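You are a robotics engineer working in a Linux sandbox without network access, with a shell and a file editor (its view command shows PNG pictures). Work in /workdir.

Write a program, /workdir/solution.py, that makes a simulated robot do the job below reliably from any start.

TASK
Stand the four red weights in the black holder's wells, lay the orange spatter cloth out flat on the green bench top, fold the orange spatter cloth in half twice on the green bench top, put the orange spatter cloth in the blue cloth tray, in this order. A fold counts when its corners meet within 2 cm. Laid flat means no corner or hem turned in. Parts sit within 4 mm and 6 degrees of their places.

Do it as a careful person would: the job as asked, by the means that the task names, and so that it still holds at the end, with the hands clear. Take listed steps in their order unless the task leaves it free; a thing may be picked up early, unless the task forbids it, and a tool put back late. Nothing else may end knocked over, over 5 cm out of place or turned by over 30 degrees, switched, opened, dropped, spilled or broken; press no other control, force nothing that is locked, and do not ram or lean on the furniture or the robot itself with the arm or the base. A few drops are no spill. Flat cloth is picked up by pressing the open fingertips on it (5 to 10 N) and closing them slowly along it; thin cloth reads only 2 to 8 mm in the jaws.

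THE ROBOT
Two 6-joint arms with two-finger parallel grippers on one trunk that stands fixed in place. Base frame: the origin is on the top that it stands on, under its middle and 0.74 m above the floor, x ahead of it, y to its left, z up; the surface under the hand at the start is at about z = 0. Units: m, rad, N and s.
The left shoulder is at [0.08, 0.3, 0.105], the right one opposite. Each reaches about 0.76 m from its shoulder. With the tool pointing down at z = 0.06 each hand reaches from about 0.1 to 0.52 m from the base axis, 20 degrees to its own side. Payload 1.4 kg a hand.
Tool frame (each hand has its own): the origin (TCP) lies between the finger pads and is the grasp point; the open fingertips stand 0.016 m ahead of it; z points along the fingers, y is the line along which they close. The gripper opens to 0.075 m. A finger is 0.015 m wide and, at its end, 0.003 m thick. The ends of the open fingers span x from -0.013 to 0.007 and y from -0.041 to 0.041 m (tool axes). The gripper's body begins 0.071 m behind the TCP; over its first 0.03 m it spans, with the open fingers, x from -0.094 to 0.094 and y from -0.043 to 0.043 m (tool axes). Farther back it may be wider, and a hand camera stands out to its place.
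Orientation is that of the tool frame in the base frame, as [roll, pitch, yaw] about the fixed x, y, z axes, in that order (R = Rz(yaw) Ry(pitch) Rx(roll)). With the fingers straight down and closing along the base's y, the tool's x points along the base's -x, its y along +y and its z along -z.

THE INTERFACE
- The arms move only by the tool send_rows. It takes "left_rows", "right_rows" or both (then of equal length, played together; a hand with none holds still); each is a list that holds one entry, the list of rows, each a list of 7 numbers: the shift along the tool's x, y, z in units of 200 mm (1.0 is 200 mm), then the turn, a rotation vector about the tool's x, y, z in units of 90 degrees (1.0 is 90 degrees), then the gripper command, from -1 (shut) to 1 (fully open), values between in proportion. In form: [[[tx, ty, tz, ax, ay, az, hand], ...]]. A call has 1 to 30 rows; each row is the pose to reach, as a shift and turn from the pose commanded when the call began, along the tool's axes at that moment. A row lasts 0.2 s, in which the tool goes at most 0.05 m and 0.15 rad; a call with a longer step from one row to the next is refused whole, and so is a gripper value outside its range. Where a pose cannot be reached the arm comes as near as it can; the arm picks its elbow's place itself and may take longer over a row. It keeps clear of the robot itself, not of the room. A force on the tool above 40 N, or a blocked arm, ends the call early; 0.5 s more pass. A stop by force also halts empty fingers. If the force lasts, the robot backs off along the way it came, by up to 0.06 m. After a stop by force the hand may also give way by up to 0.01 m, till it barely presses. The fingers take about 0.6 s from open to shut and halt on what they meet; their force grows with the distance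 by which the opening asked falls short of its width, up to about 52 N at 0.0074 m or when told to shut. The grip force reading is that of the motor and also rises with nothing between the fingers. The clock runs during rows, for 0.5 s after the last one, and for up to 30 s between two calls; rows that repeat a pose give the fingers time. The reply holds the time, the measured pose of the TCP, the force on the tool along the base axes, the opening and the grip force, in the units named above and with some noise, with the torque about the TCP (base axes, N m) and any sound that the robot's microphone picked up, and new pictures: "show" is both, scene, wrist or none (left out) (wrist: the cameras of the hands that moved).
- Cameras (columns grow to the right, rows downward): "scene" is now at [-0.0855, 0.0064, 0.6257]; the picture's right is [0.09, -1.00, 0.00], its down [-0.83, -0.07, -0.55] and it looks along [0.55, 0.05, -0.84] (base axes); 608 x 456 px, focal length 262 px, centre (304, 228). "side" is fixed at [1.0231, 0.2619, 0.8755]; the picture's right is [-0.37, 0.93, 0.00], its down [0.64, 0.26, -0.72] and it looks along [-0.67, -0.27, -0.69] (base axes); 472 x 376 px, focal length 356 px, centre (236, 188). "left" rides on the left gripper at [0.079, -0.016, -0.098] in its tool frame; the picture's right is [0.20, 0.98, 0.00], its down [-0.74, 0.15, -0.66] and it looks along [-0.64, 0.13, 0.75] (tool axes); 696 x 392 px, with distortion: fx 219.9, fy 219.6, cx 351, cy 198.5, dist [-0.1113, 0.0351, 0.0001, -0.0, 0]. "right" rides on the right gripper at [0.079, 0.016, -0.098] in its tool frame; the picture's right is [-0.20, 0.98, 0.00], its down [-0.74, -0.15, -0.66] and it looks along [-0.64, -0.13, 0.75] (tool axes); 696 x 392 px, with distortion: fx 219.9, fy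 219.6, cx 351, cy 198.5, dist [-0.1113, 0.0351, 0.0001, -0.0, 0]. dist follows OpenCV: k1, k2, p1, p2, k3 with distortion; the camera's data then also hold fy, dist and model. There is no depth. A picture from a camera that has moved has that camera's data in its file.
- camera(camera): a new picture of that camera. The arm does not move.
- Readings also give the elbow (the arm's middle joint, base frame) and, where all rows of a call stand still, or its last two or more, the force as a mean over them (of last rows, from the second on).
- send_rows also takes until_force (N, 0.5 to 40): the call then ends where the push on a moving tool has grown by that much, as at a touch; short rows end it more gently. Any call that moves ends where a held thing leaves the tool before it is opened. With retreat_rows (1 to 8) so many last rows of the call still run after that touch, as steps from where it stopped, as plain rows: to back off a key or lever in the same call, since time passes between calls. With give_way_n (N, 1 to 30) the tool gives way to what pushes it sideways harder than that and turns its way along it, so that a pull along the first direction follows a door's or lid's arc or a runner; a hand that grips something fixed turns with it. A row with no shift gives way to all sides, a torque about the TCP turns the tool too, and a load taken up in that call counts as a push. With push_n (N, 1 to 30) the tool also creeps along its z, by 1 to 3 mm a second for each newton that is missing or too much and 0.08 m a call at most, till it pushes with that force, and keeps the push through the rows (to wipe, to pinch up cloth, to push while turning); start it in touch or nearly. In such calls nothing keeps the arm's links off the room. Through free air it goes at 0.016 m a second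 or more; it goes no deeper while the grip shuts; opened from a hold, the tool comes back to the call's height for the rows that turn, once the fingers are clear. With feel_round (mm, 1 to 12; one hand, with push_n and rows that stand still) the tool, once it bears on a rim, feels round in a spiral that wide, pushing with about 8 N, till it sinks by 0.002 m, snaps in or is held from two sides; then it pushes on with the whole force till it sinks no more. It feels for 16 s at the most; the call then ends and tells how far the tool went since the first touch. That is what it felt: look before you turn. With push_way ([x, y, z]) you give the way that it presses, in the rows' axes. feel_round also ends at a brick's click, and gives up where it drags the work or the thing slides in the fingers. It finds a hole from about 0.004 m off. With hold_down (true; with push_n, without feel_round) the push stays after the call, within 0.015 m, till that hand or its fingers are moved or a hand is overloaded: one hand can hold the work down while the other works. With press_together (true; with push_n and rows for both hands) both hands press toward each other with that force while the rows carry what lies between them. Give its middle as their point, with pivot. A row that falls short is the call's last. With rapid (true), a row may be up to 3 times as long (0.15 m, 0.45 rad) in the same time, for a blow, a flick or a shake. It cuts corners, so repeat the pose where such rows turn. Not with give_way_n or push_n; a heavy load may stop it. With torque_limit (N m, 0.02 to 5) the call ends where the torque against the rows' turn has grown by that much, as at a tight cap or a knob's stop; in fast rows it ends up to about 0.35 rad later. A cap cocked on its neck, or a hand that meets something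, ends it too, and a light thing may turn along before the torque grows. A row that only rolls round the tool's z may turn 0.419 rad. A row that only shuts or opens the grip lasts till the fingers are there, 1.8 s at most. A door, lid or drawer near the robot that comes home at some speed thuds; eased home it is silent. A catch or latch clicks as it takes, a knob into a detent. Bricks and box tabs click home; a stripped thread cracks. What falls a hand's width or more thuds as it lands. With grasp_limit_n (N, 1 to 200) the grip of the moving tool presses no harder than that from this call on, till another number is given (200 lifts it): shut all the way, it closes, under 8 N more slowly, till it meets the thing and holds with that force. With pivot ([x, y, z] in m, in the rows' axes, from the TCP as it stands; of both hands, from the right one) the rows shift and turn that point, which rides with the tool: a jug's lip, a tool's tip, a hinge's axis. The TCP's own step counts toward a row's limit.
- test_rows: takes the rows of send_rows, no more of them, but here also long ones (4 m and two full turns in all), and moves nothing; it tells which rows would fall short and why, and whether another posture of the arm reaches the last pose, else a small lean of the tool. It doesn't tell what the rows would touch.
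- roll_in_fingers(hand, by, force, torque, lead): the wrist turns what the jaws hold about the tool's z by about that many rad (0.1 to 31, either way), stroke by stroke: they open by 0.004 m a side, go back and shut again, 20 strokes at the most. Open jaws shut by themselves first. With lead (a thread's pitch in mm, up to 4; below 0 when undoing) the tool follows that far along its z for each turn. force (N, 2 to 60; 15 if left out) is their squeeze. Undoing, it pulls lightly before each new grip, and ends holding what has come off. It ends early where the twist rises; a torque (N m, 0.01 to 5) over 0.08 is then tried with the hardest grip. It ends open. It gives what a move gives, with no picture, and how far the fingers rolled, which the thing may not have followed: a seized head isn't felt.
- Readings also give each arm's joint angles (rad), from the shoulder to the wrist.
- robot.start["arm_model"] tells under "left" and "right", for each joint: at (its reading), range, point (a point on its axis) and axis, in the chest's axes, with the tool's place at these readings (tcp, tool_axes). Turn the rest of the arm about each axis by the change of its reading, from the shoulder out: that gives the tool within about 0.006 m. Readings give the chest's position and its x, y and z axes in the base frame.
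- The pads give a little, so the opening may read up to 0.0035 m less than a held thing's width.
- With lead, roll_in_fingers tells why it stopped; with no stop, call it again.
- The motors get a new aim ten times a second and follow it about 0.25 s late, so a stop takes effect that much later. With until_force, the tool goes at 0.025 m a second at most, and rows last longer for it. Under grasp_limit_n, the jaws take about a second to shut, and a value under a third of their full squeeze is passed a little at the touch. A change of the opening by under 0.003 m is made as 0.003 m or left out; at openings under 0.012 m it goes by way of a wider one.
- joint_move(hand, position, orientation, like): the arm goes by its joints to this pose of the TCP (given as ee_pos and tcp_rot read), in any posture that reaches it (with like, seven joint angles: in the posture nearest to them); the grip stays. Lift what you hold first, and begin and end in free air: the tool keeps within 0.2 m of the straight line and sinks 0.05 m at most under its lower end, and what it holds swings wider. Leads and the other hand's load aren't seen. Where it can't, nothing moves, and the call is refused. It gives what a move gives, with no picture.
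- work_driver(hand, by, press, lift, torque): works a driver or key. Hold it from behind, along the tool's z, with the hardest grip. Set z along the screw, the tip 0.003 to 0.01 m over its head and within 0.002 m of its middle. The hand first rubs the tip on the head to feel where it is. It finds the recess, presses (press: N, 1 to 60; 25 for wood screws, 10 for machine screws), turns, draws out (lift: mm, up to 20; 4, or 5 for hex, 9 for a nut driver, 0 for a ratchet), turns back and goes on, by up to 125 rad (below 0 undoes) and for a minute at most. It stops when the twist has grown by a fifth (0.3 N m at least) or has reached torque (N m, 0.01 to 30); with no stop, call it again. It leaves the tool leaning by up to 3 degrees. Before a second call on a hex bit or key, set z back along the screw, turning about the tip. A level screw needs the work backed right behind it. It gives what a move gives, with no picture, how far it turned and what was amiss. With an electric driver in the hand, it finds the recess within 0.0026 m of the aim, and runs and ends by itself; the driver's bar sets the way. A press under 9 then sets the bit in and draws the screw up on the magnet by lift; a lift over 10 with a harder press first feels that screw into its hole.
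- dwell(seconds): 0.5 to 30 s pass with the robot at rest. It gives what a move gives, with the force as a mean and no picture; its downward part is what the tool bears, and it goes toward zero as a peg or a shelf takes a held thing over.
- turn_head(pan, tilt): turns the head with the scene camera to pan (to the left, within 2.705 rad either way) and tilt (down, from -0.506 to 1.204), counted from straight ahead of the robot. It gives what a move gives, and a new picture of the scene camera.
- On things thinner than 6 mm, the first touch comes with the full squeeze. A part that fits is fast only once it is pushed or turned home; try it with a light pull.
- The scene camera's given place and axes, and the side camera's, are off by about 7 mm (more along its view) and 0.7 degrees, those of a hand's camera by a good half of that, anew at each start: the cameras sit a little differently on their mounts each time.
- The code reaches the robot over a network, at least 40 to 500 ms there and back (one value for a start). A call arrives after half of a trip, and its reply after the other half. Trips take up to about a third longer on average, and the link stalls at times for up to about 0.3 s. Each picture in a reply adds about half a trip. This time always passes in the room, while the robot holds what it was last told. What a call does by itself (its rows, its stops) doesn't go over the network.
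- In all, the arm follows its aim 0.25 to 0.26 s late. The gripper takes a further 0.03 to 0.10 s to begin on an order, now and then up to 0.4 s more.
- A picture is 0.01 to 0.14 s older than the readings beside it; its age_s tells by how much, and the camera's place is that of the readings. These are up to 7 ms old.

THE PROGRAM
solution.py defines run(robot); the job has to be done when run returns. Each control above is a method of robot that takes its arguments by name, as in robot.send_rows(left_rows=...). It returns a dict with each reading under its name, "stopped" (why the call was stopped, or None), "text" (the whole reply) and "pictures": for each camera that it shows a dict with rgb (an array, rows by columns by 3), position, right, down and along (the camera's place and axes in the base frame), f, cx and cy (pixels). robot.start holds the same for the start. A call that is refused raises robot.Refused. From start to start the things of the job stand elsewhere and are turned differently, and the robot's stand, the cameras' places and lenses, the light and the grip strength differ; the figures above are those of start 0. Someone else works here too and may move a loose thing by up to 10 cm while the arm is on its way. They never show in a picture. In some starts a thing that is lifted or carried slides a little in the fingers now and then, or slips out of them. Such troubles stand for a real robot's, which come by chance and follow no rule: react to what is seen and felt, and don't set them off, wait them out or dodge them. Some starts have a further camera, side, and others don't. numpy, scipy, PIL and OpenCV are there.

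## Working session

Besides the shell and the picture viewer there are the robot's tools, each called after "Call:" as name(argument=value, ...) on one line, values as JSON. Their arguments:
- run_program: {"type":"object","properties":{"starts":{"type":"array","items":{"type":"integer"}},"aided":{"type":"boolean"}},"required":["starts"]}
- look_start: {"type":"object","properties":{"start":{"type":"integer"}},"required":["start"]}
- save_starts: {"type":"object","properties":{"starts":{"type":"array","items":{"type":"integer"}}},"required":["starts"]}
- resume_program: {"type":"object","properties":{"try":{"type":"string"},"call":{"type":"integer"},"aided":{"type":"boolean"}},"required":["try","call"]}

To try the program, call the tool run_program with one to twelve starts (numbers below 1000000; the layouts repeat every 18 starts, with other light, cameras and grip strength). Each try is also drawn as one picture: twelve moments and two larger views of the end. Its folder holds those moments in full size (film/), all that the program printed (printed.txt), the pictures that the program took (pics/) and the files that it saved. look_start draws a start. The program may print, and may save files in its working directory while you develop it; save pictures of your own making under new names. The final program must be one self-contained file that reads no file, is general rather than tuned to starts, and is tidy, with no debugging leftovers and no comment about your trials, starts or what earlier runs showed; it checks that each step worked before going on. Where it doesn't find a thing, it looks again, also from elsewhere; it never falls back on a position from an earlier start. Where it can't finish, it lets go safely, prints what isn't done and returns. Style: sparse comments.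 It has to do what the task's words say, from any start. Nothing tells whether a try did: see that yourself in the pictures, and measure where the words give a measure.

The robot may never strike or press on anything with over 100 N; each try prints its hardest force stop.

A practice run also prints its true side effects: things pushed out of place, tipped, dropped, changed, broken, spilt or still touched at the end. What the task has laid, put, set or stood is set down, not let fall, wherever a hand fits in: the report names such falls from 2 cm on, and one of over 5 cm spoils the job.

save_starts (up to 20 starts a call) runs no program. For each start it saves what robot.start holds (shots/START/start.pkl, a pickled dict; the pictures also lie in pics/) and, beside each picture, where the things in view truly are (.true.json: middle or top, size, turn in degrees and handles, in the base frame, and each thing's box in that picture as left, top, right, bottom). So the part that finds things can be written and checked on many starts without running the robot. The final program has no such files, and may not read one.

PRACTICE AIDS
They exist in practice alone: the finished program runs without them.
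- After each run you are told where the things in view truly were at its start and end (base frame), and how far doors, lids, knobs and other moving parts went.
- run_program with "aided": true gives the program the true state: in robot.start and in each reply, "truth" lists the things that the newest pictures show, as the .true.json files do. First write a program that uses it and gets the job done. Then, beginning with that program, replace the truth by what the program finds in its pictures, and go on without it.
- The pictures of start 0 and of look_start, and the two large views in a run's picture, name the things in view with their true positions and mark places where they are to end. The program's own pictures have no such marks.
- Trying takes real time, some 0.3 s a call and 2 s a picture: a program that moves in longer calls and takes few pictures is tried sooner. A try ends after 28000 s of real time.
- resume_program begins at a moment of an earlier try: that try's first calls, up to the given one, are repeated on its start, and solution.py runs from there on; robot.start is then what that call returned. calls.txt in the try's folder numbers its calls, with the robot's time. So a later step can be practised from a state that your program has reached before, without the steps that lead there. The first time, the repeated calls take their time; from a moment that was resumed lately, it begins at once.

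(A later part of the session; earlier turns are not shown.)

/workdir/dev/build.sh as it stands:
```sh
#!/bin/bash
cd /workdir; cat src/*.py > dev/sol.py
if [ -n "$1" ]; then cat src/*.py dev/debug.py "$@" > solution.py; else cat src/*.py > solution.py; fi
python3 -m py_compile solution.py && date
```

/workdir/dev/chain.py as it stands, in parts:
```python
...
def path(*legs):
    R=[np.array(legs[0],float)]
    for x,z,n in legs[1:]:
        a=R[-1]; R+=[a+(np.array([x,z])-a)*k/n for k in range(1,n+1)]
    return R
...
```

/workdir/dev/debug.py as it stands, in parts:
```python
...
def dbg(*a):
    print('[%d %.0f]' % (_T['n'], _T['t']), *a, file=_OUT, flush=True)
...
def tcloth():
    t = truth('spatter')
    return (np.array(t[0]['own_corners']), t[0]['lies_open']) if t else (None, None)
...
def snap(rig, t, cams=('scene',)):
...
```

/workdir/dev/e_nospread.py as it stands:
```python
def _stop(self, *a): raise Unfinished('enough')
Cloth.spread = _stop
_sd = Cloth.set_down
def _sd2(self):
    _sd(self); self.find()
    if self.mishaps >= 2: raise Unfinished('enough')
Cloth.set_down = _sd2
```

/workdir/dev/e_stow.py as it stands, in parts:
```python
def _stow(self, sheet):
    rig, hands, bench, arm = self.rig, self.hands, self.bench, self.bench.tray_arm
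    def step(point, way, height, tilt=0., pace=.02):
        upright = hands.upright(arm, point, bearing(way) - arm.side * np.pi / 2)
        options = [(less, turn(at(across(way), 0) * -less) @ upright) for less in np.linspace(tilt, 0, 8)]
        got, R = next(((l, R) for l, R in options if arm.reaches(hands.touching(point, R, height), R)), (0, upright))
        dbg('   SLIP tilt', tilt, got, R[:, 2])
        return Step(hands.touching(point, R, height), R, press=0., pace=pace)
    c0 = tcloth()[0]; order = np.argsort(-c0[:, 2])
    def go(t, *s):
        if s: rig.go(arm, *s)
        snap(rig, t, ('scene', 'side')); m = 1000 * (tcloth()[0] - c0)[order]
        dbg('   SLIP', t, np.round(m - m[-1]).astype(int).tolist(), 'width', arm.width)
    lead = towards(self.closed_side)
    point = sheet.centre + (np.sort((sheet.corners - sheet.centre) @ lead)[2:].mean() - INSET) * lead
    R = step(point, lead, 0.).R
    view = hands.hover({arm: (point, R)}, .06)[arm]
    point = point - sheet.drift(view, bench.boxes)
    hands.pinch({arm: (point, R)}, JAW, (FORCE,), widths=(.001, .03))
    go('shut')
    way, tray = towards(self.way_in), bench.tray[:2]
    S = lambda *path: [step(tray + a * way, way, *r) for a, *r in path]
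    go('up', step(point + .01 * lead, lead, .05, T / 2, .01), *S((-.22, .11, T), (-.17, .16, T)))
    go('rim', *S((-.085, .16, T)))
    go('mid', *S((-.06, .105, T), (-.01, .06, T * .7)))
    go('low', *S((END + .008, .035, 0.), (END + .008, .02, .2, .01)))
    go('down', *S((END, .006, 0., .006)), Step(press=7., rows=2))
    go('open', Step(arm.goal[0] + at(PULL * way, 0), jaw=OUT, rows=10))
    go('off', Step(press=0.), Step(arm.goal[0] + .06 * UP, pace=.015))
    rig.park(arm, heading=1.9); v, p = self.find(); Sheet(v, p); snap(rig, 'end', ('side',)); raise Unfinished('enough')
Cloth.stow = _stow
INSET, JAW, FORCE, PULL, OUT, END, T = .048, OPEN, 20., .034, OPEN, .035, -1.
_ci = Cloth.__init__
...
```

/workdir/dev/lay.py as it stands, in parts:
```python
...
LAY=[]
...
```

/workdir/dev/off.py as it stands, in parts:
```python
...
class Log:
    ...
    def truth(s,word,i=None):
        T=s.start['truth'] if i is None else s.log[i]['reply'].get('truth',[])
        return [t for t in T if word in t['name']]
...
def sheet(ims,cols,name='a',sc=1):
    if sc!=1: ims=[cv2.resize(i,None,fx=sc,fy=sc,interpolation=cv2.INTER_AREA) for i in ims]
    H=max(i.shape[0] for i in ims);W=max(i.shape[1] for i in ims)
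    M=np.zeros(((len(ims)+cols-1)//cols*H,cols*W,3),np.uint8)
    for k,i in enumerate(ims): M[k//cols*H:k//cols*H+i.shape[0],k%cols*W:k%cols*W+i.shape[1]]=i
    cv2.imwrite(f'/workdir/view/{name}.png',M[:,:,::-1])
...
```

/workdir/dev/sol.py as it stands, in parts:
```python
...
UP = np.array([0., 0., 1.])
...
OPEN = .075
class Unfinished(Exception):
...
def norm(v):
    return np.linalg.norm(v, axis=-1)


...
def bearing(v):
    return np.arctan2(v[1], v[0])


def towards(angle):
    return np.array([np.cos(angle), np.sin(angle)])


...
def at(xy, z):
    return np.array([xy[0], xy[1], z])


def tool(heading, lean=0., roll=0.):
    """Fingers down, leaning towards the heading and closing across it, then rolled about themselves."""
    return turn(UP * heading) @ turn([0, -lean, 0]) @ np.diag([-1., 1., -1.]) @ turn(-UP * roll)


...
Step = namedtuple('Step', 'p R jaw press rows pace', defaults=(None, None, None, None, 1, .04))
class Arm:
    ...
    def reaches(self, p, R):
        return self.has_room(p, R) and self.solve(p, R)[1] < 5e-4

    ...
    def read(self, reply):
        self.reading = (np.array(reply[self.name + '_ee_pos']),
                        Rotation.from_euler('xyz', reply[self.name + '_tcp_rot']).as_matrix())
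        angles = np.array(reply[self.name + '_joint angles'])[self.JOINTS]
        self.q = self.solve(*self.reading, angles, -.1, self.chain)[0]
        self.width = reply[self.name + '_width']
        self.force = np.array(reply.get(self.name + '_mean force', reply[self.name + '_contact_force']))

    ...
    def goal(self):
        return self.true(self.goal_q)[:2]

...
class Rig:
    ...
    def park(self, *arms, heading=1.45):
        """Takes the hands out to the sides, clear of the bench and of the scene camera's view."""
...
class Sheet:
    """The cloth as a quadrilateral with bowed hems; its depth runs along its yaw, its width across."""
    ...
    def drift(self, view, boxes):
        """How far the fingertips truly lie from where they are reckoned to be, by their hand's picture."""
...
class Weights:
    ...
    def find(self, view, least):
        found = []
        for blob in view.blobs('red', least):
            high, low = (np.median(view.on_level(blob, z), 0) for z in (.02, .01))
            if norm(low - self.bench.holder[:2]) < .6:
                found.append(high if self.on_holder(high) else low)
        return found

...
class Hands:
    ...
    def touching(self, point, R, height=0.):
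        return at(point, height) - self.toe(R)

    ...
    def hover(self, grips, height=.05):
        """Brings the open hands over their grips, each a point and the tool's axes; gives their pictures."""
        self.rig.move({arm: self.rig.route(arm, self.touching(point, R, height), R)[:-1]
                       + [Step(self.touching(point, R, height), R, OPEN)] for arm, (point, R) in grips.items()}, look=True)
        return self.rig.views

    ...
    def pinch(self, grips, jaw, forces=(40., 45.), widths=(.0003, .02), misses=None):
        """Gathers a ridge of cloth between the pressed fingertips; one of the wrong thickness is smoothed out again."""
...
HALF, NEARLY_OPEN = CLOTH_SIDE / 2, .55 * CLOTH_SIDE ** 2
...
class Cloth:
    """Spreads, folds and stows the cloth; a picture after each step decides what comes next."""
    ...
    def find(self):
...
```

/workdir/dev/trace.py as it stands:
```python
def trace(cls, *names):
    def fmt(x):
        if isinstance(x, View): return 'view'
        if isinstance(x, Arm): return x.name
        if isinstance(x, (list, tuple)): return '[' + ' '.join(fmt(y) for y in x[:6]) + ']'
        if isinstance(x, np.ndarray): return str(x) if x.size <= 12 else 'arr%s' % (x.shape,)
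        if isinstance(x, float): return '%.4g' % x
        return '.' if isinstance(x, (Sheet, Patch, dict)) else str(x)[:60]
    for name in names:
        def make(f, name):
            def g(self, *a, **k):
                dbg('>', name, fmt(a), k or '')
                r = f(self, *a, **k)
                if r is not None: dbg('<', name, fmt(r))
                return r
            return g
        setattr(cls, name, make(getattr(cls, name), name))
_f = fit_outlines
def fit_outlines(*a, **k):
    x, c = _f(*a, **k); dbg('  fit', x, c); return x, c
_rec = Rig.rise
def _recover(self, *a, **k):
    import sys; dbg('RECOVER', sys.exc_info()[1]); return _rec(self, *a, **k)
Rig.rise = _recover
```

View /workdir/view/a.png

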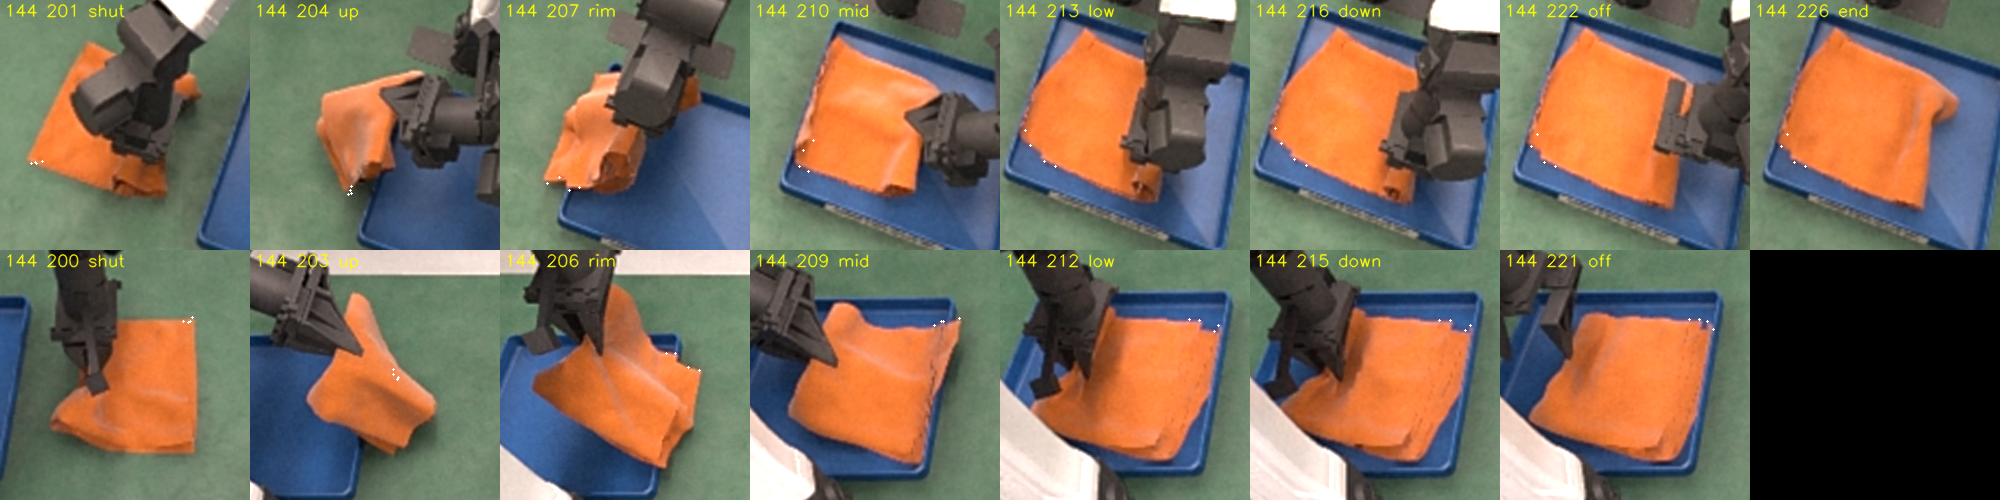

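```bash
cd /workdir/dev; python3 - <<'E'
s=open('e_stow.py').read()
a=s.index("    go('up'"); b=s.index("    rig.park(arm, heading")
s=s[:a]+'''    go('up', step(point + .02 * lead, lead, .035, .5, .01), *S((-.2, .075, T), (-.15, .075, T)))
    go('rim', *S((-.08, .07, T)))
    go('mid', *S((-.035, .05, T), (.0, .035, T)))
    go('low', *S((END - .008, .025, .8, .012)))
    go('down', *S((END, .006, 0., .006)), Step(press=7., rows=2))
    go('open', Step(arm.goal[0] + at(PULL * way, 0), jaw=OUT, rows=10))
    for lead_at in (.0, -.03):
        j = .02
        go('smooth', Step(press=0.), Step(arm.goal[0] + .025 * UP, pace=.015), *S((lead_at - j / 2, .02, 0.)), Step(jaw=j, rows=2), *S((lead_at - j / 2, .006, 0., .007)), Step(press=6., rows=2),
           S((lead_at - OPEN / 2, .006, 0.))[0]._replace(jaw=OPEN, rows=10, press=6.))
    go('off', Step(press=0.), Step(arm.goal[0] + .06 * UP, pace=.015))
'''+s[b:]
s=s.replace(".048, OPEN, 20., .034, OPEN, .035, -1.",".052, OPEN, 20., .034, OPEN, .035, 1.1").replace("snap(rig, t, ('scene', 'side'))","snap(rig, t, ('side',))")
open('e_stow.py','w').write(s)
E
python3 resume.py 050_start144 191 dev/trace.py dev/e_all.py dev/e_nospread.py dev/e_stow.py
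```

```text
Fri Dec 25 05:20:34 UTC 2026
```

Call:
resume_program(try="050_start144", call=191, aided=true)

```text
start 144: the program ran to its end; ended at 615 s after 31 calls; force stops 0; side effects: none; picture: runs/059_start144/film.png
truly, at the start (base frame, m): red cloth weight middle [0.548, -0.45, 0.023], turned 55.0 degrees; red cloth weight middle [0.45, -0.443, 0.023], turned -7.0 degrees; red cloth weight middle [0.445, -0.352, 0.023], turned 62.0 degrees; red cloth weight middle [0.568, -0.256, 0.023], turned -40.0 degrees; orange spatter cloth middle [0.322, -0.056, 0.022], its own corners [[0.328, -0.189, 0.001], [0.403, -0.066, 0.002], [0.209, 0.06, 0.001], [0.334, -0.161, 0.05]], 19% lying open; green bench top top [0.235, 0.0, 0.0], turned 90.0 degrees; cloth tray top [0.287, 0.364, 0.004], turned 91.0 degrees; blue cloth tray middle [0.287, 0.364, 0.015], turned 91.0 degrees
truly, at the end (base frame, m): red cloth weight middle [0.347, -0.397, 0.028], turned 54.0 degrees; red cloth weight middle [0.273, -0.396, 0.028], turned -11.0 degrees; red cloth weight middle [0.273, -0.323, 0.028], turned 61.0 degrees; red cloth weight middle [0.346, -0.324, 0.028], turned -49.0 degrees; orange spatter cloth middle [0.287, 0.31, 0.011], its own corners [[0.391, 0.23, 0.008], [0.388, 0.23, 0.025], [0.383, 0.232, 0.005], [0.385, 0.232, 0.008]], 22% lying open; green bench top top [0.235, 0.0, 0.0], turned 90.0 degrees; cloth tray top [0.287, 0.364, 0.004], turned 91.0 degrees; blue cloth tray middle [0.287, 0.364, 0.015], turned 91.0 degrees
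enough
```

```bash
cd /workdir/dev; grep "SLIP\|TRUE\|SHEET\|Stopp" ../runs/059_start144/dbg.txt | cut -c1-220 | tail -40;  HALF=.17 S=300 COLS=6 python3 t_zoom.py 059_start144:190:260:close,shut,up,rim,mid,low,down,open,smooth,off,end,find:side,scene
```

```text
[193 0]    TRUE [[0.409, -0.035, 0.004], [0.404, -0.028, 0.006], [0.403, -0.027, 0.001], [0.403, -0.03, 0.003]] 0.26 gaps [ 4  4  5  8  9 10]
[193 0]    SHEET c [0.2974 0.062 ] yaw 0.08 d [0.2164 0.2083] w [0.2164 0.2007] flaw 0.0060 area 0.262
[193 0]    SLIP tilt 0.0 0.0 [ 0.  0. -1.]
[196 565] !! Stopped stopped in row 8 (left hand): the held thing left the tool; the commanded pose is now the measured one
[200 571]    SLIP shut [[-6, 6, 1], [-1, 1, 2], [-1, 0, 1], [0, 0, 0]] width 0.0101
[200 571]    SLIP tilt 0.5 0.5 [-0.0369  0.478  -0.8776]
[200 571]    SLIP tilt 1.1 0.4714285714285714 [-0.0087  0.4541 -0.8909]
[200 571]    SLIP tilt 1.1 0.4714285714285714 [-0.0087  0.4541 -0.8909]
[202 574]    SLIP up [[-5, 8, 1], [-1, 2, 3], [-1, 1, 1], [0, 0, 0]] width 0.0101
[202 574]    SLIP tilt 1.1 0.7857142857142858 [-0.0136  0.7072 -0.7069]
[204 576]    SLIP rim [[-1, 8, 1], [-1, 0, 1], [0, 0, 0], [0, 0, 0]] width 0.0101
[204 576]    SLIP tilt 1.1 1.1 [-0.0171  0.891  -0.4536]
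[204 576]    SLIP tilt 1.1 1.1 [-0.0171  0.891  -0.4536]
[206 579]    SLIP mid [[6, 20, 1], [4, 12, 2], [3, 8, 0], [0, 0, 0]] width 0.0101
[206 579]    SLIP tilt 0.8 0.8 [-0.0138  0.7172 -0.6967]
[208 581]    SLIP low [[6, 20, 1], [4, 11, 3], [4, 8, 0], [0, 0, 0]] width 0.0101
[208 581]    SLIP tilt 0.0 0.0 [ 0.  0. -1.]
[210 584]    SLIP down [[5, 21, 1], [4, 12, 3], [4, 9, 0], [0, 0, 0]] width 0.0101
[212 588]    SLIP open [[6, 20, 1], [5, 12, 2], [4, 9, 0], [0, 0, 0]] width 0.0749
[212 588]    SLIP tilt 0.0 0.0 [ 0.  0. -1.]
[212 588]    SLIP tilt 0.0 0.0 [ 0.  0. -1.]
[212 588]    SLIP tilt 0.0 0.0 [ 0.  0. -1.]
[214 597]    SLIP smooth [[6, 19, 1], [4, 11, 2], [3, 8, 0], [0, 0, 0]] width 0.0749
[214 597]    SLIP tilt 0.0 0.0 [ 0.  0. -1.]
[214 597]    SLIP tilt 0.0 0.0 [ 0.  0. -1.]
[214 597]    SLIP tilt 0.0 0.0 [ 0.  0. -1.]
[216 605]    SLIP smooth [[3, -1, 16], [2, 7, 0], [2, 3, 1], [0, 0, 0]] width 0.0749
[218 607]    SLIP off [[4, -1, 15], [2, 6, 0], [2, 3, 1], [0, 0, 0]] width 0.0749
[221 614]    TRUE [[0.391, 0.23, 0.008], [0.388, 0.23, 0.025], [0.383, 0.232, 0.005], [0.385, 0.232, 0.008]] 0.22 gaps [ 4  6  9 17 17 21]
[221 614]    SHEET c [0.2901 0.3251] yaw 0.05 d [0.2315 0.2003] w [0.1838 0.1741] flaw 0.0121 area 0.205
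```

View /workdir/view/a.png

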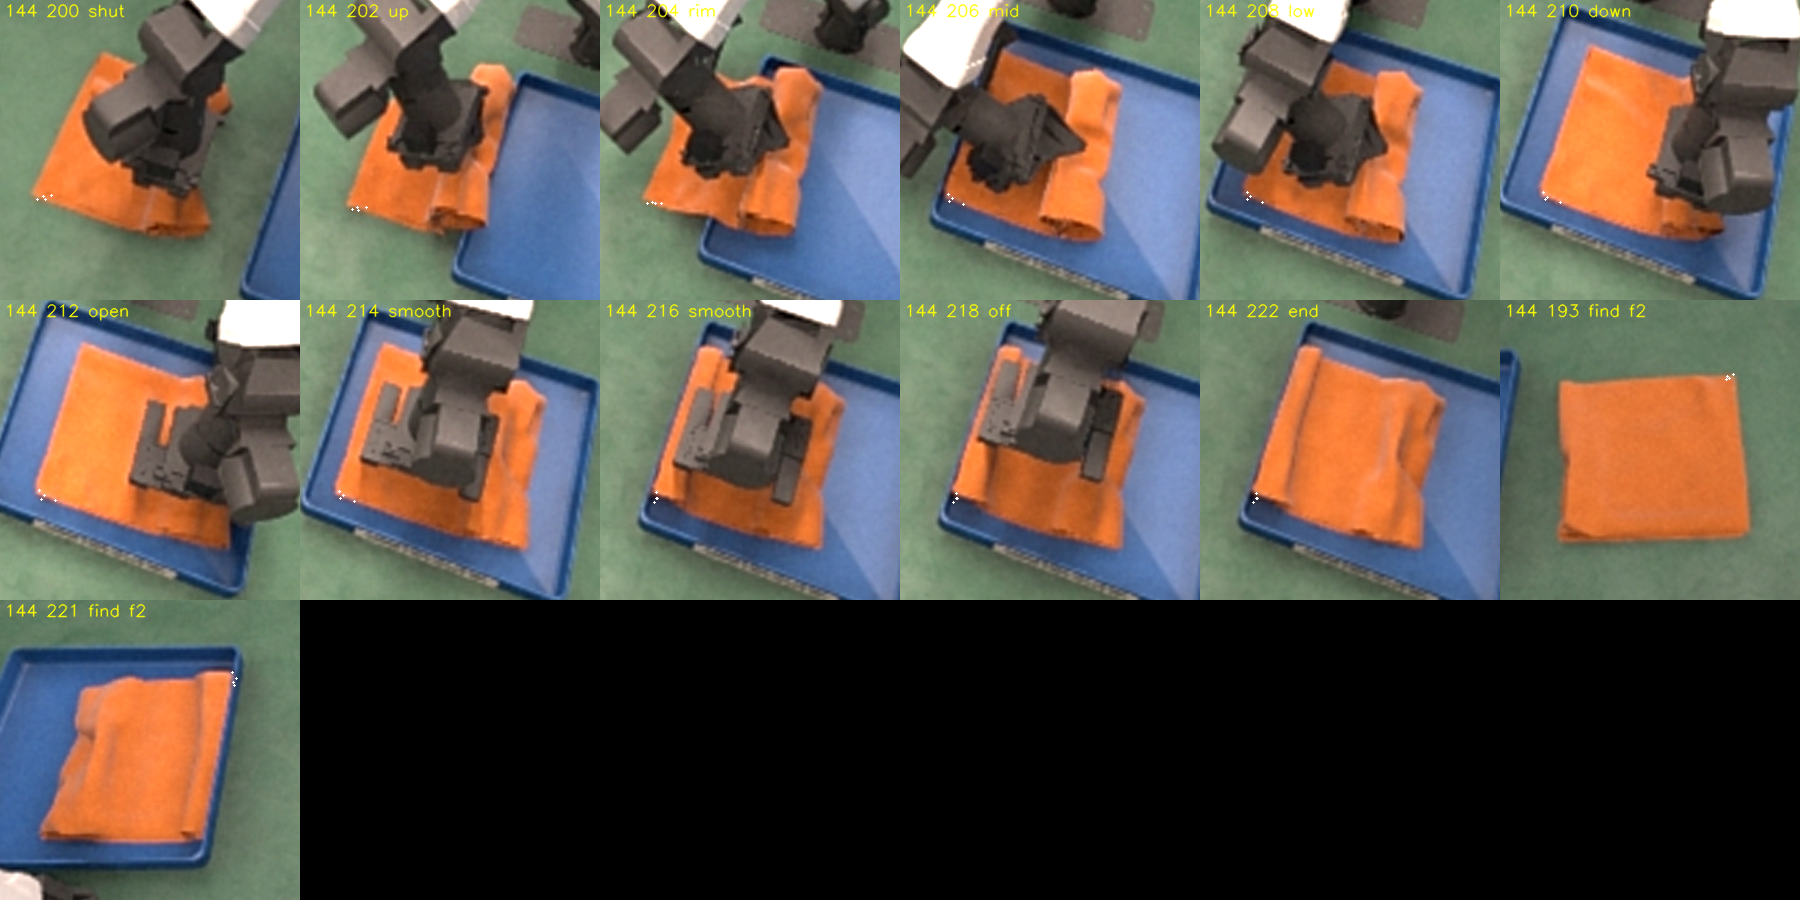

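```bash
cd /workdir/dev; cp e_stow.py e_stow_old.py; cat > e_stow.py <<'E'
def _stow(self, sheet):
    rig, hands, bench, arm = self.rig, self.hands, self.bench, self.bench.tray_arm
    dbg('   SLIP limits', arm.low, arm.high)
    def step(point, way, height, tilt=0., pace=.02):
        for less, off in itertools.product(np.linspace(tilt, 0, 6), (0., .1, .2, .3, .4)):
            R = tool(bearing(way) - off * arm.side, less)
            if arm.reaches(hands.touching(point, R, height), R): break
        dbg('   SLIP tilt', tilt, less, off)
        return Step(hands.touching(point, R, height), R, press=0., pace=pace)
    c0 = tcloth()[0]; order = np.argsort(-c0[:, 2])
    def go(t, *s):
        if s: rig.go(arm, *s)
        snap(rig, t, ('side',)); m = 1000 * (tcloth()[0] - c0)[order]
        dbg('   SLIP', t, np.round(m - m[-1]).astype(int).tolist(), 'width', arm.width)
    lead = towards(self.closed_side)
    point = sheet.centre + (np.sort((sheet.corners - sheet.centre) @ lead)[2:].mean() - INSET) * lead
    R = step(point, lead, 0.).R
    view = hands.hover({arm: (point, R)}, .06)[arm]
    point = point - sheet.drift(view, bench.boxes)
    hands.pinch({arm: (point, R)}, JAW, (FORCE,), widths=(.001, .03))
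    go('shut')
    way, tray = towards(self.way_in), bench.tray[:2]
    S = lambda *path: [step(tray + a * way, way, *r) for a, *r in path]
    go('up', step(point + .01 * lead, lead, .05, .2, .01), *S((-.15, .07, .3)))
    go('rim', *S((-.04, .07, .3)))
    go('mid', *S((.05, .05, .3)))
    go('down', *S((END - .01, .02, .1), (END, .006, 0., .006)), Step(press=7., rows=2))
    go('open', Step(jaw=OUT, rows=10))
    go('off', Step(press=0.), Step(arm.goal[0] + .06 * UP, pace=.015))
    rig.park(arm, heading=1.9); v, p = self.find(); Sheet(v, p); raise Unfinished('enough')
Cloth.stow = _stow
INSET, JAW, FORCE, OUT, END = .022, OPEN, 20., OPEN, .09
_ci = Cloth.__init__
def _ci2(self, *a): _ci(self, *a); self.closed_side = 1.57
Cloth.__init__ = _ci2
FOLDED_RANGE = HALF - .035, HALF + .025
E
python3 resume.py 050_start144 191 dev/trace.py dev/e_all.py dev/e_nospread.py dev/e_stow.py; python3 - <<'E'
import pickle,numpy as np
L=pickle.load(open('/workdir/runs/055_start164/log.pkl','rb')); print(np.array(L['start']['arm_model']['left']['range']))
E
cat lay.py | head -30
```

```text
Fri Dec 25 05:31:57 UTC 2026
[[-2.58309  3.01942]
 [-1.53589  2.05949]
 [ 0.       0.     ]
 [ 0.03491  3.05433]
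 [-1.53589  1.53589]
 [ 0.03491  3.10669]
 [-2.05949  2.05949]]
import json,glob,numpy as np
LAY=[]
for s in range(18):
    T={}
    for f in glob.glob(f'/workdir/shots/{s}/pics/*.true.json'):
        for t in json.load(open(f))['things']: T[t['name']]=t
    tr=T['cloth tray']; b=[t for n,t in T.items() if 'bench' in n][0]
    LAY.append(dict(tray=np.r_[tr['top'][:2],np.radians(tr['yaw'])],holder=np.r_[np.add(b['top'][:2],[.075,-.36]),0],far=b['top'][0]+.36))
if __name__=='__main__':
    import cv2
    ims=[]
    for s,l in enumerate(LAY):
        im=np.full((260,420,3),255,np.uint8); P=lambda p:(int(240-p[1]*330),int(225-p[0]*330))
        def box(c,h,col):
            R=np.array([[np.cos(c[2]),-np.sin(c[2])],[np.sin(c[2]),np.cos(c[2])]]); K=c[:2]+np.array([[1,1],[1,-1],[-1,-1],[-1,1]])*h@R.T
            cv2.polylines(im,[np.array([P(k) for k in K])],True,col,1); return K
        K=box(l['tray'],.14,(255,0,0)); H=box(l['holder'],.072,(0,0,0)); lo,hi=H[:,1].max(),K[:,1].min()
        box(np.array([l['far']-.225,(lo+hi)/2,0]),.205,(0,128,255)); cv2.line(im,P([l['far'],.7]),P([l['far'],-.5]),(0,150,0))
        for y in(-.3,0,.3): cv2.circle(im,P([.06*(y!=0),y]),16,(99,99,99))
        cv2.putText(im,'%d lane %.2f..%.2f w%.2f mid %.2f'%(s,lo,hi,hi-lo,(lo+hi)/2),(4,14),0,.5,(0,0,0)); ims.append(im)
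    cv2.imwrite('/workdir/view/a.png',np.vstack([np.hstack((ims+[im*0]*2)[k:k+4]) for k in range(0,20,4)]))
```

Call:
resume_program(try="050_start144", call=191, aided=true)

```text
start 144: the program ran to its end; ended at 600 s after 22 calls; force stops 0; side effects: none; picture: runs/060_start144/film.png
truly, at the start (base frame, m): red cloth weight middle [0.548, -0.45, 0.023], turned 55.0 degrees; red cloth weight middle [0.45, -0.443, 0.023], turned -7.0 degrees; red cloth weight middle [0.445, -0.352, 0.023], turned 62.0 degrees; red cloth weight middle [0.568, -0.256, 0.023], turned -40.0 degrees; orange spatter cloth middle [0.322, -0.056, 0.022], its own corners [[0.328, -0.189, 0.001], [0.403, -0.066, 0.002], [0.209, 0.06, 0.001], [0.334, -0.161, 0.05]], 19% lying open; green bench top top [0.235, 0.0, 0.0], turned 90.0 degrees; cloth tray top [0.287, 0.364, 0.004], turned 91.0 degrees; blue cloth tray middle [0.287, 0.364, 0.015], turned 91.0 degrees
truly, at the end (base frame, m): red cloth weight middle [0.347, -0.397, 0.028], turned 54.0 degrees; red cloth weight middle [0.273, -0.396, 0.028], turned -11.0 degrees; red cloth weight middle [0.273, -0.323, 0.028], turned 61.0 degrees; red cloth weight middle [0.346, -0.324, 0.028], turned -49.0 degrees; orange spatter cloth middle [0.31, 0.376, 0.01], its own corners [[0.423, 0.282, 0.009], [0.421, 0.293, 0.011], [0.412, 0.291, 0.005], [0.414, 0.291, 0.007]], 25% lying open; green bench top top [0.235, 0.0, 0.0], turned 90.0 degrees; cloth tray top [0.287, 0.364, 0.004], turned 91.0 degrees; blue cloth tray middle [0.287, 0.364, 0.015], turned 91.0 degrees
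enough
```

```bash
cd /workdir/dev; grep "SLIP\|TRUE\|SHEET\|Stopp" ../runs/060_start144/dbg.txt | cut -c1-220 | tail -40;  HALF=.17 S=300 COLS=5 python3 t_zoom.py 060_start144:194:260:close,shut,up,rim,mid,low,down,open,smooth,off,end,find:side,scene
```

```text
[193 0]    TRUE [[0.409, -0.035, 0.004], [0.404, -0.028, 0.006], [0.403, -0.027, 0.001], [0.403, -0.03, 0.003]] 0.26 gaps [ 4  4  5  8  9 10]
[193 0]    SHEET c [0.2974 0.062 ] yaw 0.08 d [0.2164 0.2083] w [0.2164 0.2007] flaw 0.0060 area 0.262
[193 0]    SLIP limits [-2.5831 -1.5359  0.42   -1.5359  0.0349 -2.0595] [3.0194 2.0595 3.0543 1.5359 3.1067 2.0595]
[193 0]    SLIP tilt 0.0 0.0 0.2
[199 568]    SLIP shut [[1, -2, 0], [1, 0, 0], [0, 0, 0], [0, 0, 0]] width 0.0035
[199 568]    SLIP tilt 0.2 0.2 0.3
[199 568]    SLIP tilt 0.3 0.3 0.1
[201 570]    SLIP up [[2, -2, 0], [2, 0, 0], [1, 0, 0], [0, 0, 0]] width 0.0035
[201 570]    SLIP tilt 0.3 0.3 0.0
[203 573]    SLIP rim [[6, -1, 4], [4, 2, -3], [1, 3, 1], [0, 0, 0]] width 0.0035
[203 573]    SLIP tilt 0.3 0.3 0.0
[205 576]    SLIP mid [[8, 4, 1], [7, 2, 1], [2, 4, 0], [0, 0, 0]] width 0.0035
[205 576]    SLIP tilt 0.1 0.1 0.0
[205 576]    SLIP tilt 0.0 0.0 0.0
[207 579]    SLIP down [[8, 3, 1], [6, 0, 1], [2, 3, 0], [0, 0, 0]] width 0.0035
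[209 592]    SLIP open [[8, 3, 1], [5, -1, 1], [2, 3, 0], [0, 0, 0]] width 0.0745
[211 595]    SLIP off [[8, 3, 1], [5, -1, 1], [2, 3, 0], [0, 0, 0]] width 0.0749
[213 599]    TRUE [[0.423, 0.282, 0.009], [0.421, 0.293, 0.011], [0.412, 0.291, 0.005], [0.414, 0.291, 0.007]] 0.25 gaps [ 3  8 11 11 13 15]
[213 599]    SHEET c [0.3104 0.3802] yaw 0.10 d [0.2228 0.1951] w [0.2214 0.1926] flaw 0.0095 area 0.252
```

View /workdir/view/a.png

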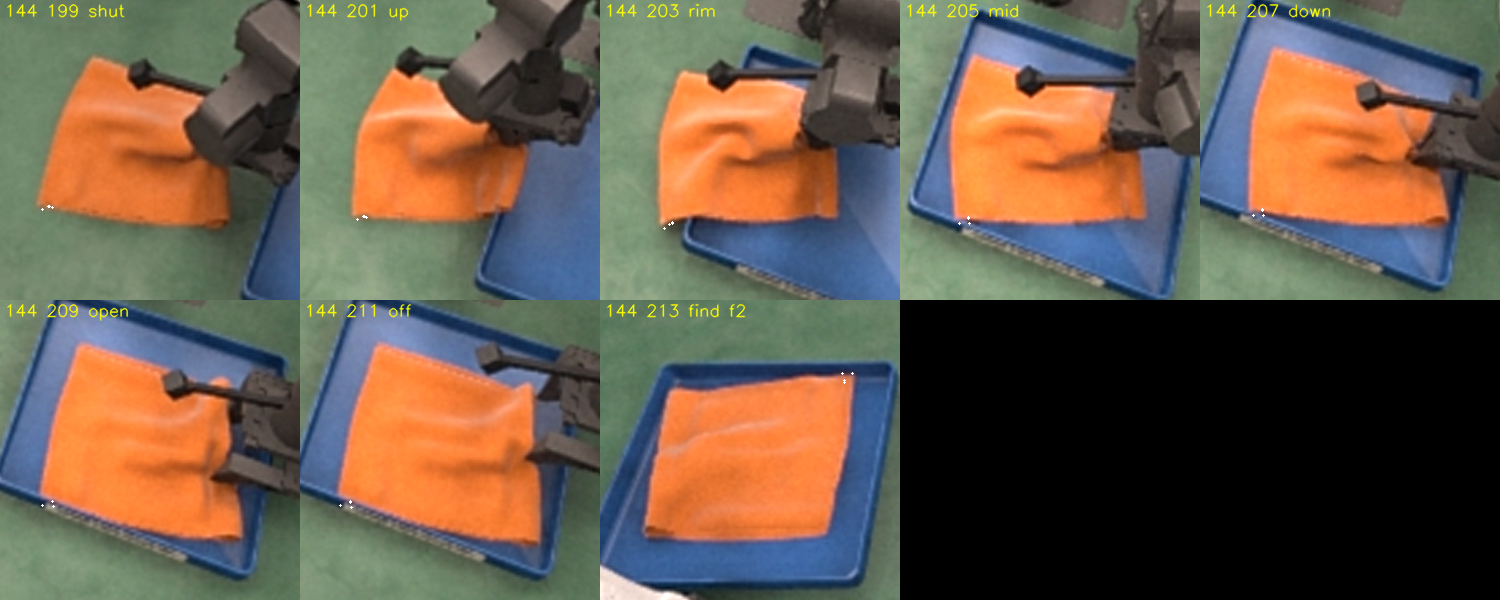

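```bash
cd /workdir/dev; cat off.py | head -60; cat > t_f4.py <<'E'
from off import *
I=lambda x:np.round(1000*np.array(x)).astype(int).tolist()
for d in sorted(sum((glob.glob('/workdir/runs/'+a) for a in sys.argv[1:]),[])):
    L=Log(d); tags=[(i,e.get('tag','').split(' ',1)[-1]) for i,e in enumerate(L.log) if 'tag' in e]
    for k,(i,t) in enumerate(tags):
        if t!='pinched' or k+2>=len(tags) or tags[k+1][1]!='hanging' or tags[k-1][1] not in('pressed','misses'): continue
        C=lambda j:np.array(L.truth('spatter',j)[0]['own_corners'])
        ip=tags[k-1][0]; end=next(j for j,t in tags[k:] if t.startswith('find'))
        C0,C1,C2=C(ip),C(i),C(end)
        near=np.argsort(C0[:,0])[:2]; far=np.argsort(C0[:,0])[2:]; two=norm(C0[near[0]]-C0[near[1]])<.1
        key=(lambda s:s[np.argsort(-C0[s,2])]) if two else (lambda s:s[np.argsort(-C0[s,1])]); near,far=key(near),key(far)
        out=[]
        for a in('left','right'):
            P=[(np.array(L.log[j]['reply'][a+'_ee_pos']),Rotation.from_euler('xyz',L.log[j]['reply'][a+'_tcp_rot']).as_matrix()) for j in (ip,i-2)]
            out.append('%s dx %d dy %d dz %d roll %.1f>%.1f F %s w %.4f'%(a[0],*I(P[1][0]+.016*P[1][1][:,2]-P[0][0]-.016*P[0][1][:,2]),*[np.degrees(p[1][0,2]) for p in P],np.round(L.log[ip]['reply'][a+'_contact_force']).astype(int),L.log[i]['reply'][a+'_width']))
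        print(d[-3:],'F2 %+d'%np.sign(C0[:,1].mean()) if two else 'F1   ','near',I((C1-C0)[near,0]),'far',I((C0-C1)[far,0]),'end far-near',I((C2[far]-C2[near])[:,0]),'y',I((C2[far]-C2[near])[:,1]),'|',' '.join(out))
E
python3 t_f4.py '055*' | sort -k2,2 -s; python3 - <<'E'
import sys; sys.path.insert(0,'/workdir/dev')
from lay import *
print([ (s,np.round(l['tray'][:2],2).tolist(), int(np.degrees((l['tray'][2]+np.pi/4)%(np.pi/2)-np.pi/4))) for s,l in enumerate(LAY)])
E
```

```text
from sol import *
import sol,pickle,glob,os,sys
np.set_printoptions(suppress=True,linewidth=200,precision=4)
class Log:
    def __init__(s,d):
        L=pickle.load(open(d+'/log.pkl','rb')); s.start=L['start']; s.log=L['log']
        class R: start=L['start']
        s.holder,s.tray=L.get('holder'),L.get('tray')
        s.rig=Rig(R)
    def pics(s,name):
        return [i for i,e in enumerate(s.log) if name in e['reply'].get('pictures',{})]
    def view(s,i,name,raw=False):
        e=s.log[i]
        if name in('scene','side'):
            v=View(e['reply']['pictures'][name]); return v if raw or name=='side' else v.corrected(e['scene_error'])
        a=getattr(s.rig,name); a.q=e['arms'][name]['q']
        if not raw:
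            for k in('error','lens_place','lens_turn'): setattr(a,k,e['arms'][name][k])
        return View(e['reply']['pictures'][name],a)
    def truth(s,word,i=None):
        T=s.start['truth'] if i is None else s.log[i]['reply'].get('truth',[])
        return [t for t in T if word in t['name']]
def draw(v,outs,sc=1,flip=None):
    im=cv2.resize(v.rgb,None,fx=sc,fy=sc,interpolation=cv2.INTER_CUBIC) if sc!=1 else v.rgb.copy()
    for o in outs:
        for u in v.project(o if isinstance(o,np.ndarray) else o[1]):
            if np.abs(u).max()<5000: cv2.circle(im,tuple(np.round((u+.5)*sc-.5).astype(int)),1,(255,255,0),-1)
    return im[::-1,::-1].copy() if (hasattr(v,'q') if flip is None else flip) else im
def sheet(ims,cols,name='a',sc=1):
    if sc!=1: ims=[cv2.resize(i,None,fx=sc,fy=sc,interpolation=cv2.INTER_AREA) for i in ims]
    H=max(i.shape[0] for i in ims);W=max(i.shape[1] for i in ims)
    M=np.zeros(((len(ims)+cols-1)//cols*H,cols*W,3),np.uint8)
    for k,i in enumerate(ims): M[k//cols*H:k//cols*H+i.shape[0],k%cols*W:k%cols*W+i.shape[1]]=i
    cv2.imwrite(f'/workdir/view/{name}.png',M[:,:,::-1])
def label(im,t):
    im=np.ascontiguousarray(im); cv2.putText(im,str(t),(4,16),0,.55,(255,255,0),1,cv2.LINE_AA); return im
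def tagged(dirs,crop=None,cams=None,tags=None,sc=1,name='a',cols=None):
    rows=[]
    for d in dirs:
        L=Log(d); row=[]
        for i,e in enumerate(L.log):
            if 'tag' not in e or (tags and not any(e['tag'].startswith(t) for t in tags)): continue
            for cam in e['reply'].get('pictures',{}):
                if cams and cam not in cams: continue
                v=L.view(i,cam); im=v.rgb.copy()
                T=[t for t in e['reply'].get('truth',[]) if 'spatter' in t['name']]
                im=np.clip(im*(120/max(np.median(im[...,1]),60)),0,255).astype(np.uint8)
                P=v.project(np.array(T[0]['own_corners'])) if T else []
                if cam in('left','right'): im=im[::-1,::-1].copy(); P=np.array(im.shape[1::-1])-1-P if len(P) else P; box=(180,90,520,392)
                elif cam=='scene': box=(134,60,474,362)
                else:
                    u=v.project(np.array([.36,0,.15])).astype(int); x=np.clip(u[0]-135,0,im.shape[1]-270); y=np.clip(u[1]-120,0,im.shape[0]-240); box=(x,y,x+270,y+240)
                k=340*sc/(box[2]-box[0]); im=cv2.resize(im[box[1]:box[3],box[0]:box[2]],None,fx=k,fy=k,interpolation=cv2.INTER_CUBIC if k>=1 else cv2.INTER_AREA)
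                for j,p in enumerate(P):
                    if np.abs(p).max()<3000:
                        q=((p-box[:2]+.5)*k).astype(int); cv2.circle(im,tuple(q),1,(255,255,255),-1); cv2.putText(im,str(j),tuple(q+[3,-3]),0,.4,(255,255,255),1)
                row.append(label(im,d.split('start')[-1]+' '+e['tag']))
        rows.append(row)
    n=cols or max(map(len,rows))
    sheet([im for r in rows for im in r+[np.zeros((2,2,3),np.uint8)]*(-len(r)%n)],n,name)
[(0, [0.29, 0.36], 0), (1, [0.26, 0.35], 0), (2, [0.29, 0.5], 4), (3, [0.32, 0.4], 11), (4, [0.32, 0.37], 29), (5, [0.34, 0.36], -20), (6, [0.27, 0.56], 15), (7, [0.32, 0.4], -6), (8, [0.38, 0.44], -30), (9, [0.35, 0.44], 0), (10, [0.29, 0.49], -13), (11, [0.36, 0.27], 3), (12, [0.33, 0.4], 24), (13, [0.3, 0.5], 18), (14, [0.33, 0.34], -22), (15, [0.36, 0.46], -13), (16, [0.32, 0.46], 2), (17, [0.39, 0.38], -28)]Traceback (most recent call last):
  File "/workdir/dev/t_f4.py", line 14, in <module>
    P=[(np.array(L.log[j]['reply'][a+'_ee_pos']),Rotation.from_euler('xyz',L.log[j]['reply'][a+'_tcp_rot']).as_matrix()) for j in (ip,i-2)]
                 ~~~~~~~~~~~~~~~~~^^^^^^^^^^^^^
KeyError: 'left_ee_pos'
```

```bash
cd /workdir/dev; sed -i "s/for j in (ip,i-2)/for j in (ip-1,i-2)/; s/L.log\[ip\]\['reply'\]\[a+'_contact_force'\]/L.log[ip-1]['reply'][a+'_contact_force']/; s/L.log\[i\]\['reply'\]\[a+'_width'\]/L.log[i-1]['reply'][a+'_width']/" t_f4.py; python3 t_f4.py '055*' | sort -k2,2 -s
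```

```text
156 F1    near [18, 19] far [15, 18] end far-near [-1, -1] y [6, 7] | l dx 1 dy 1 dz 0 roll 0.1>0.4 F [ 0  0 16] w 0.0022 r dx -2 dy -1 dz 0 roll 1.5>1.1 F [-1  2 14] w 0.0022
157 F1    near [21, 16] far [19, 26] end far-near [0, -3] y [0, 1] | l dx -3 dy 2 dz -1 roll 1.8>1.1 F [ 1 -1 12] w 0.0024 r dx -2 dy -1 dz -1 roll 4.1>3.9 F [ 2 -1 15] w 0.0024
158 F1    near [16, 16] far [21, 21] end far-near [0, -1] y [7, 7] | l dx -3 dy 4 dz -1 roll -1.3>-1.7 F [ 4 -2 17] w 0.0022 r dx -2 dy 0 dz 0 roll 2.2>1.7 F [ 0  1 16] w 0.0022
159 F1    near [16, 17] far [19, 36] end far-near [0, -8] y [-12, -12] | l dx -1 dy 2 dz 0 roll -0.1>-0.6 F [ 0 -2 14] w 0.0022 r dx -1 dy -2 dz 0 roll -1.1>-1.1 F [ 2  3 20] w 0.0024
160 F1    near [20, 14] far [18, 17] end far-near [-1, 0] y [1, 3] | l dx 0 dy 0 dz 0 roll -1.3>-1.4 F [ 1 -2 16] w 0.0023 r dx 0 dy -1 dz 0 roll -0.1>0.3 F [ 3  1 18] w 0.0023
161 F1    near [17, 16] far [17, 32] end far-near [-8, -16] y [-15, -9] | l dx -2 dy 2 dz -1 roll 3.1>2.9 F [ 2 -1 13] w 0.0023 r dx 1 dy 0 dz 0 roll 0.1>0.4 F [ 1  0 16] w 0.0023
162 F1    near [15, 15] far [21, 20] end far-near [-2, -1] y [8, 7] | l dx -1 dy 2 dz 0 roll 0.6>0.5 F [ 1 -1 13] w 0.0021 r dx -1 dy -1 dz 0 roll 0.8>0.7 F [ 2  0 16] w 0.0021
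162 F1    near [16, 17] far [24, 21] end far-near [-1, -1] y [1, 5] | l dx -1 dy 1 dz -1 roll 0.6>0.6 F [ 3  1 12] w 0.0021 r dx -1 dy -2 dz 0 roll 0.8>0.8 F [ 1  0 16] w 0.0021
163 F1    near [19, 22] far [18, 18] end far-near [15, -2] y [16, 2] | l dx -1 dy 1 dz 0 roll -0.8>-1.0 F [ 1 -1 10] w 0.0023 r dx -2 dy -1 dz 0 roll 1.4>1.2 F [ 3 -1 15] w 0.0023
164 F1    near [11, 18] far [17, 18] end far-near [-1, -1] y [2, 3] | l dx -1 dy 1 dz 0 roll 0.5>0.3 F [ 0 -1 13] w 0.0022 r dx -3 dy -2 dz 0 roll 0.0>-0.4 F [ 3  2 18] w 0.0022
165 F1    near [20, 19] far [17, 19] end far-near [-3, 0] y [5, 7] | l dx 2 dy 1 dz 0 roll -3.1>-2.3 F [ 1 -1 16] w 0.0024 r dx 3 dy -2 dz 0 roll 0.5>1.1 F [ 0  1 16] w 0.0021
166 F1    near [28, 16] far [18, 20] end far-near [13, 0] y [0, 1] | l dx -2 dy 0 dz 0 roll -2.2>-2.3 F [ 2  0 14] w 0.0027 r dx -2 dy -1 dz 0 roll 3.3>3.2 F [ 2  0 18] w 0.0023
156 F2 +1 near [39, 35] far [33, 27] end far-near [3, 26] y [-6, -6] | l dx 1 dy -3 dz 0 roll 0.6>0.9 F [ 0  1 16] w 0.0043 r dx -1 dy 3 dz 0 roll 0.2>0.2 F [ 2 -2 18] w 0.0045
158 F2 -1 near [39, 31] far [39, 37] end far-near [17, 0] y [-3, -6] | l dx 1 dy -3 dz 0 roll -2.5>-2.0 F [ 1  1 17] w 0.0035 r dx 1 dy 4 dz 0 roll 3.5>3.8 F [ 2 -1 18] w 0.0051
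159 F2 +1 near [32, 28] far [29, 31] end far-near [31, 10] y [-6, -11] | l dx 0 dy -1 dz -1 roll -1.7>-1.6 F [ 2  1 15] w 0.0043 r dx 6 dy 7 dz 0 roll 0.1>1.2 F [-2 -2 18] w 0.0037
160 F2 +1 near [43, 39] far [35, 28] end far-near [8, 34] y [-9, -14] | l dx 2 dy -4 dz 0 roll -1.7>-1.2 F [ 1  2 16] w 0.0046 r dx 3 dy 7 dz 0 roll 0.4>1.1 F [ 2 -2 20] w 0.0047
161 F2 +1 near [34, 30] far [23, 26] end far-near [36, 14] y [7, 8] | l dx 2 dy -3 dz 0 roll 3.7>4.1 F [ 2  1 15] w 0.0133 r dx 6 dy 1 dz 0 roll -2.2>-1.8 F [ 0  0 17] w 0.0035
162 F2 -1 near [33, 33] far [36, 35] end far-near [18, -11] y [-2, -86] | l dx 2 dy -5 dz 0 roll 0.7>1.0 F [ 2  0 15] w 0.0063 r dx 4 dy 4 dz 0 roll 0.8>1.7 F [ 1 -2 18] w 0.0114
162 F2 -1 near [29, 28] far [37, 38] end far-near [1, -6] y [-1, -4] | l dx 1 dy -3 dz 0 roll 0.7>0.9 F [ 2  0 16] w 0.0042 r dx 3 dy 3 dz 0 roll 0.5>1.3 F [ 2 -2 18] w 0.0039
163 F2 +1 near [32, 30] far [37, 37] end far-near [4, 5] y [26, 4] | l dx 1 dy -1 dz 0 roll -4.0>-3.8 F [ 1 -1 10] w 0.0046 r dx 6 dy 7 dz 0 roll 4.2>5.6 F [ 2 -1 17] w 0.0042
164 F2 +1 near [28, 28] far [38, 38] end far-near [2, 6] y [-2, -2] | l dx 0 dy -2 dz 0 roll 1.2>1.1 F [ 1 -1 13] w 0.0043 r dx 5 dy 6 dz 0 roll -1.2>-0.4 F [ 0  0 19] w 0.0047
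165 F2 -1 near [36, 35] far [34, 31] end far-near [34, -15] y [17, -41] | l dx 2 dy -8 dz -1 roll -0.1>0.4 F [ 1  2 20] w 0.0038 r dx 4 dy 4 dz 0 roll -0.5>0.5 F [-1 -2 18] w 0.0105
166 F2 -1 near [43, 37] far [36, 37] end far-near [17, -3] y [-8, -17] | l dx 4 dy -6 dz 0 roll -1.5>-0.4 F [ 0  1 15] w 0.0055 r dx 6 dy 7 dz 0 roll 2.3>3.4 F [ 0 -2 19] w 0.0051
```

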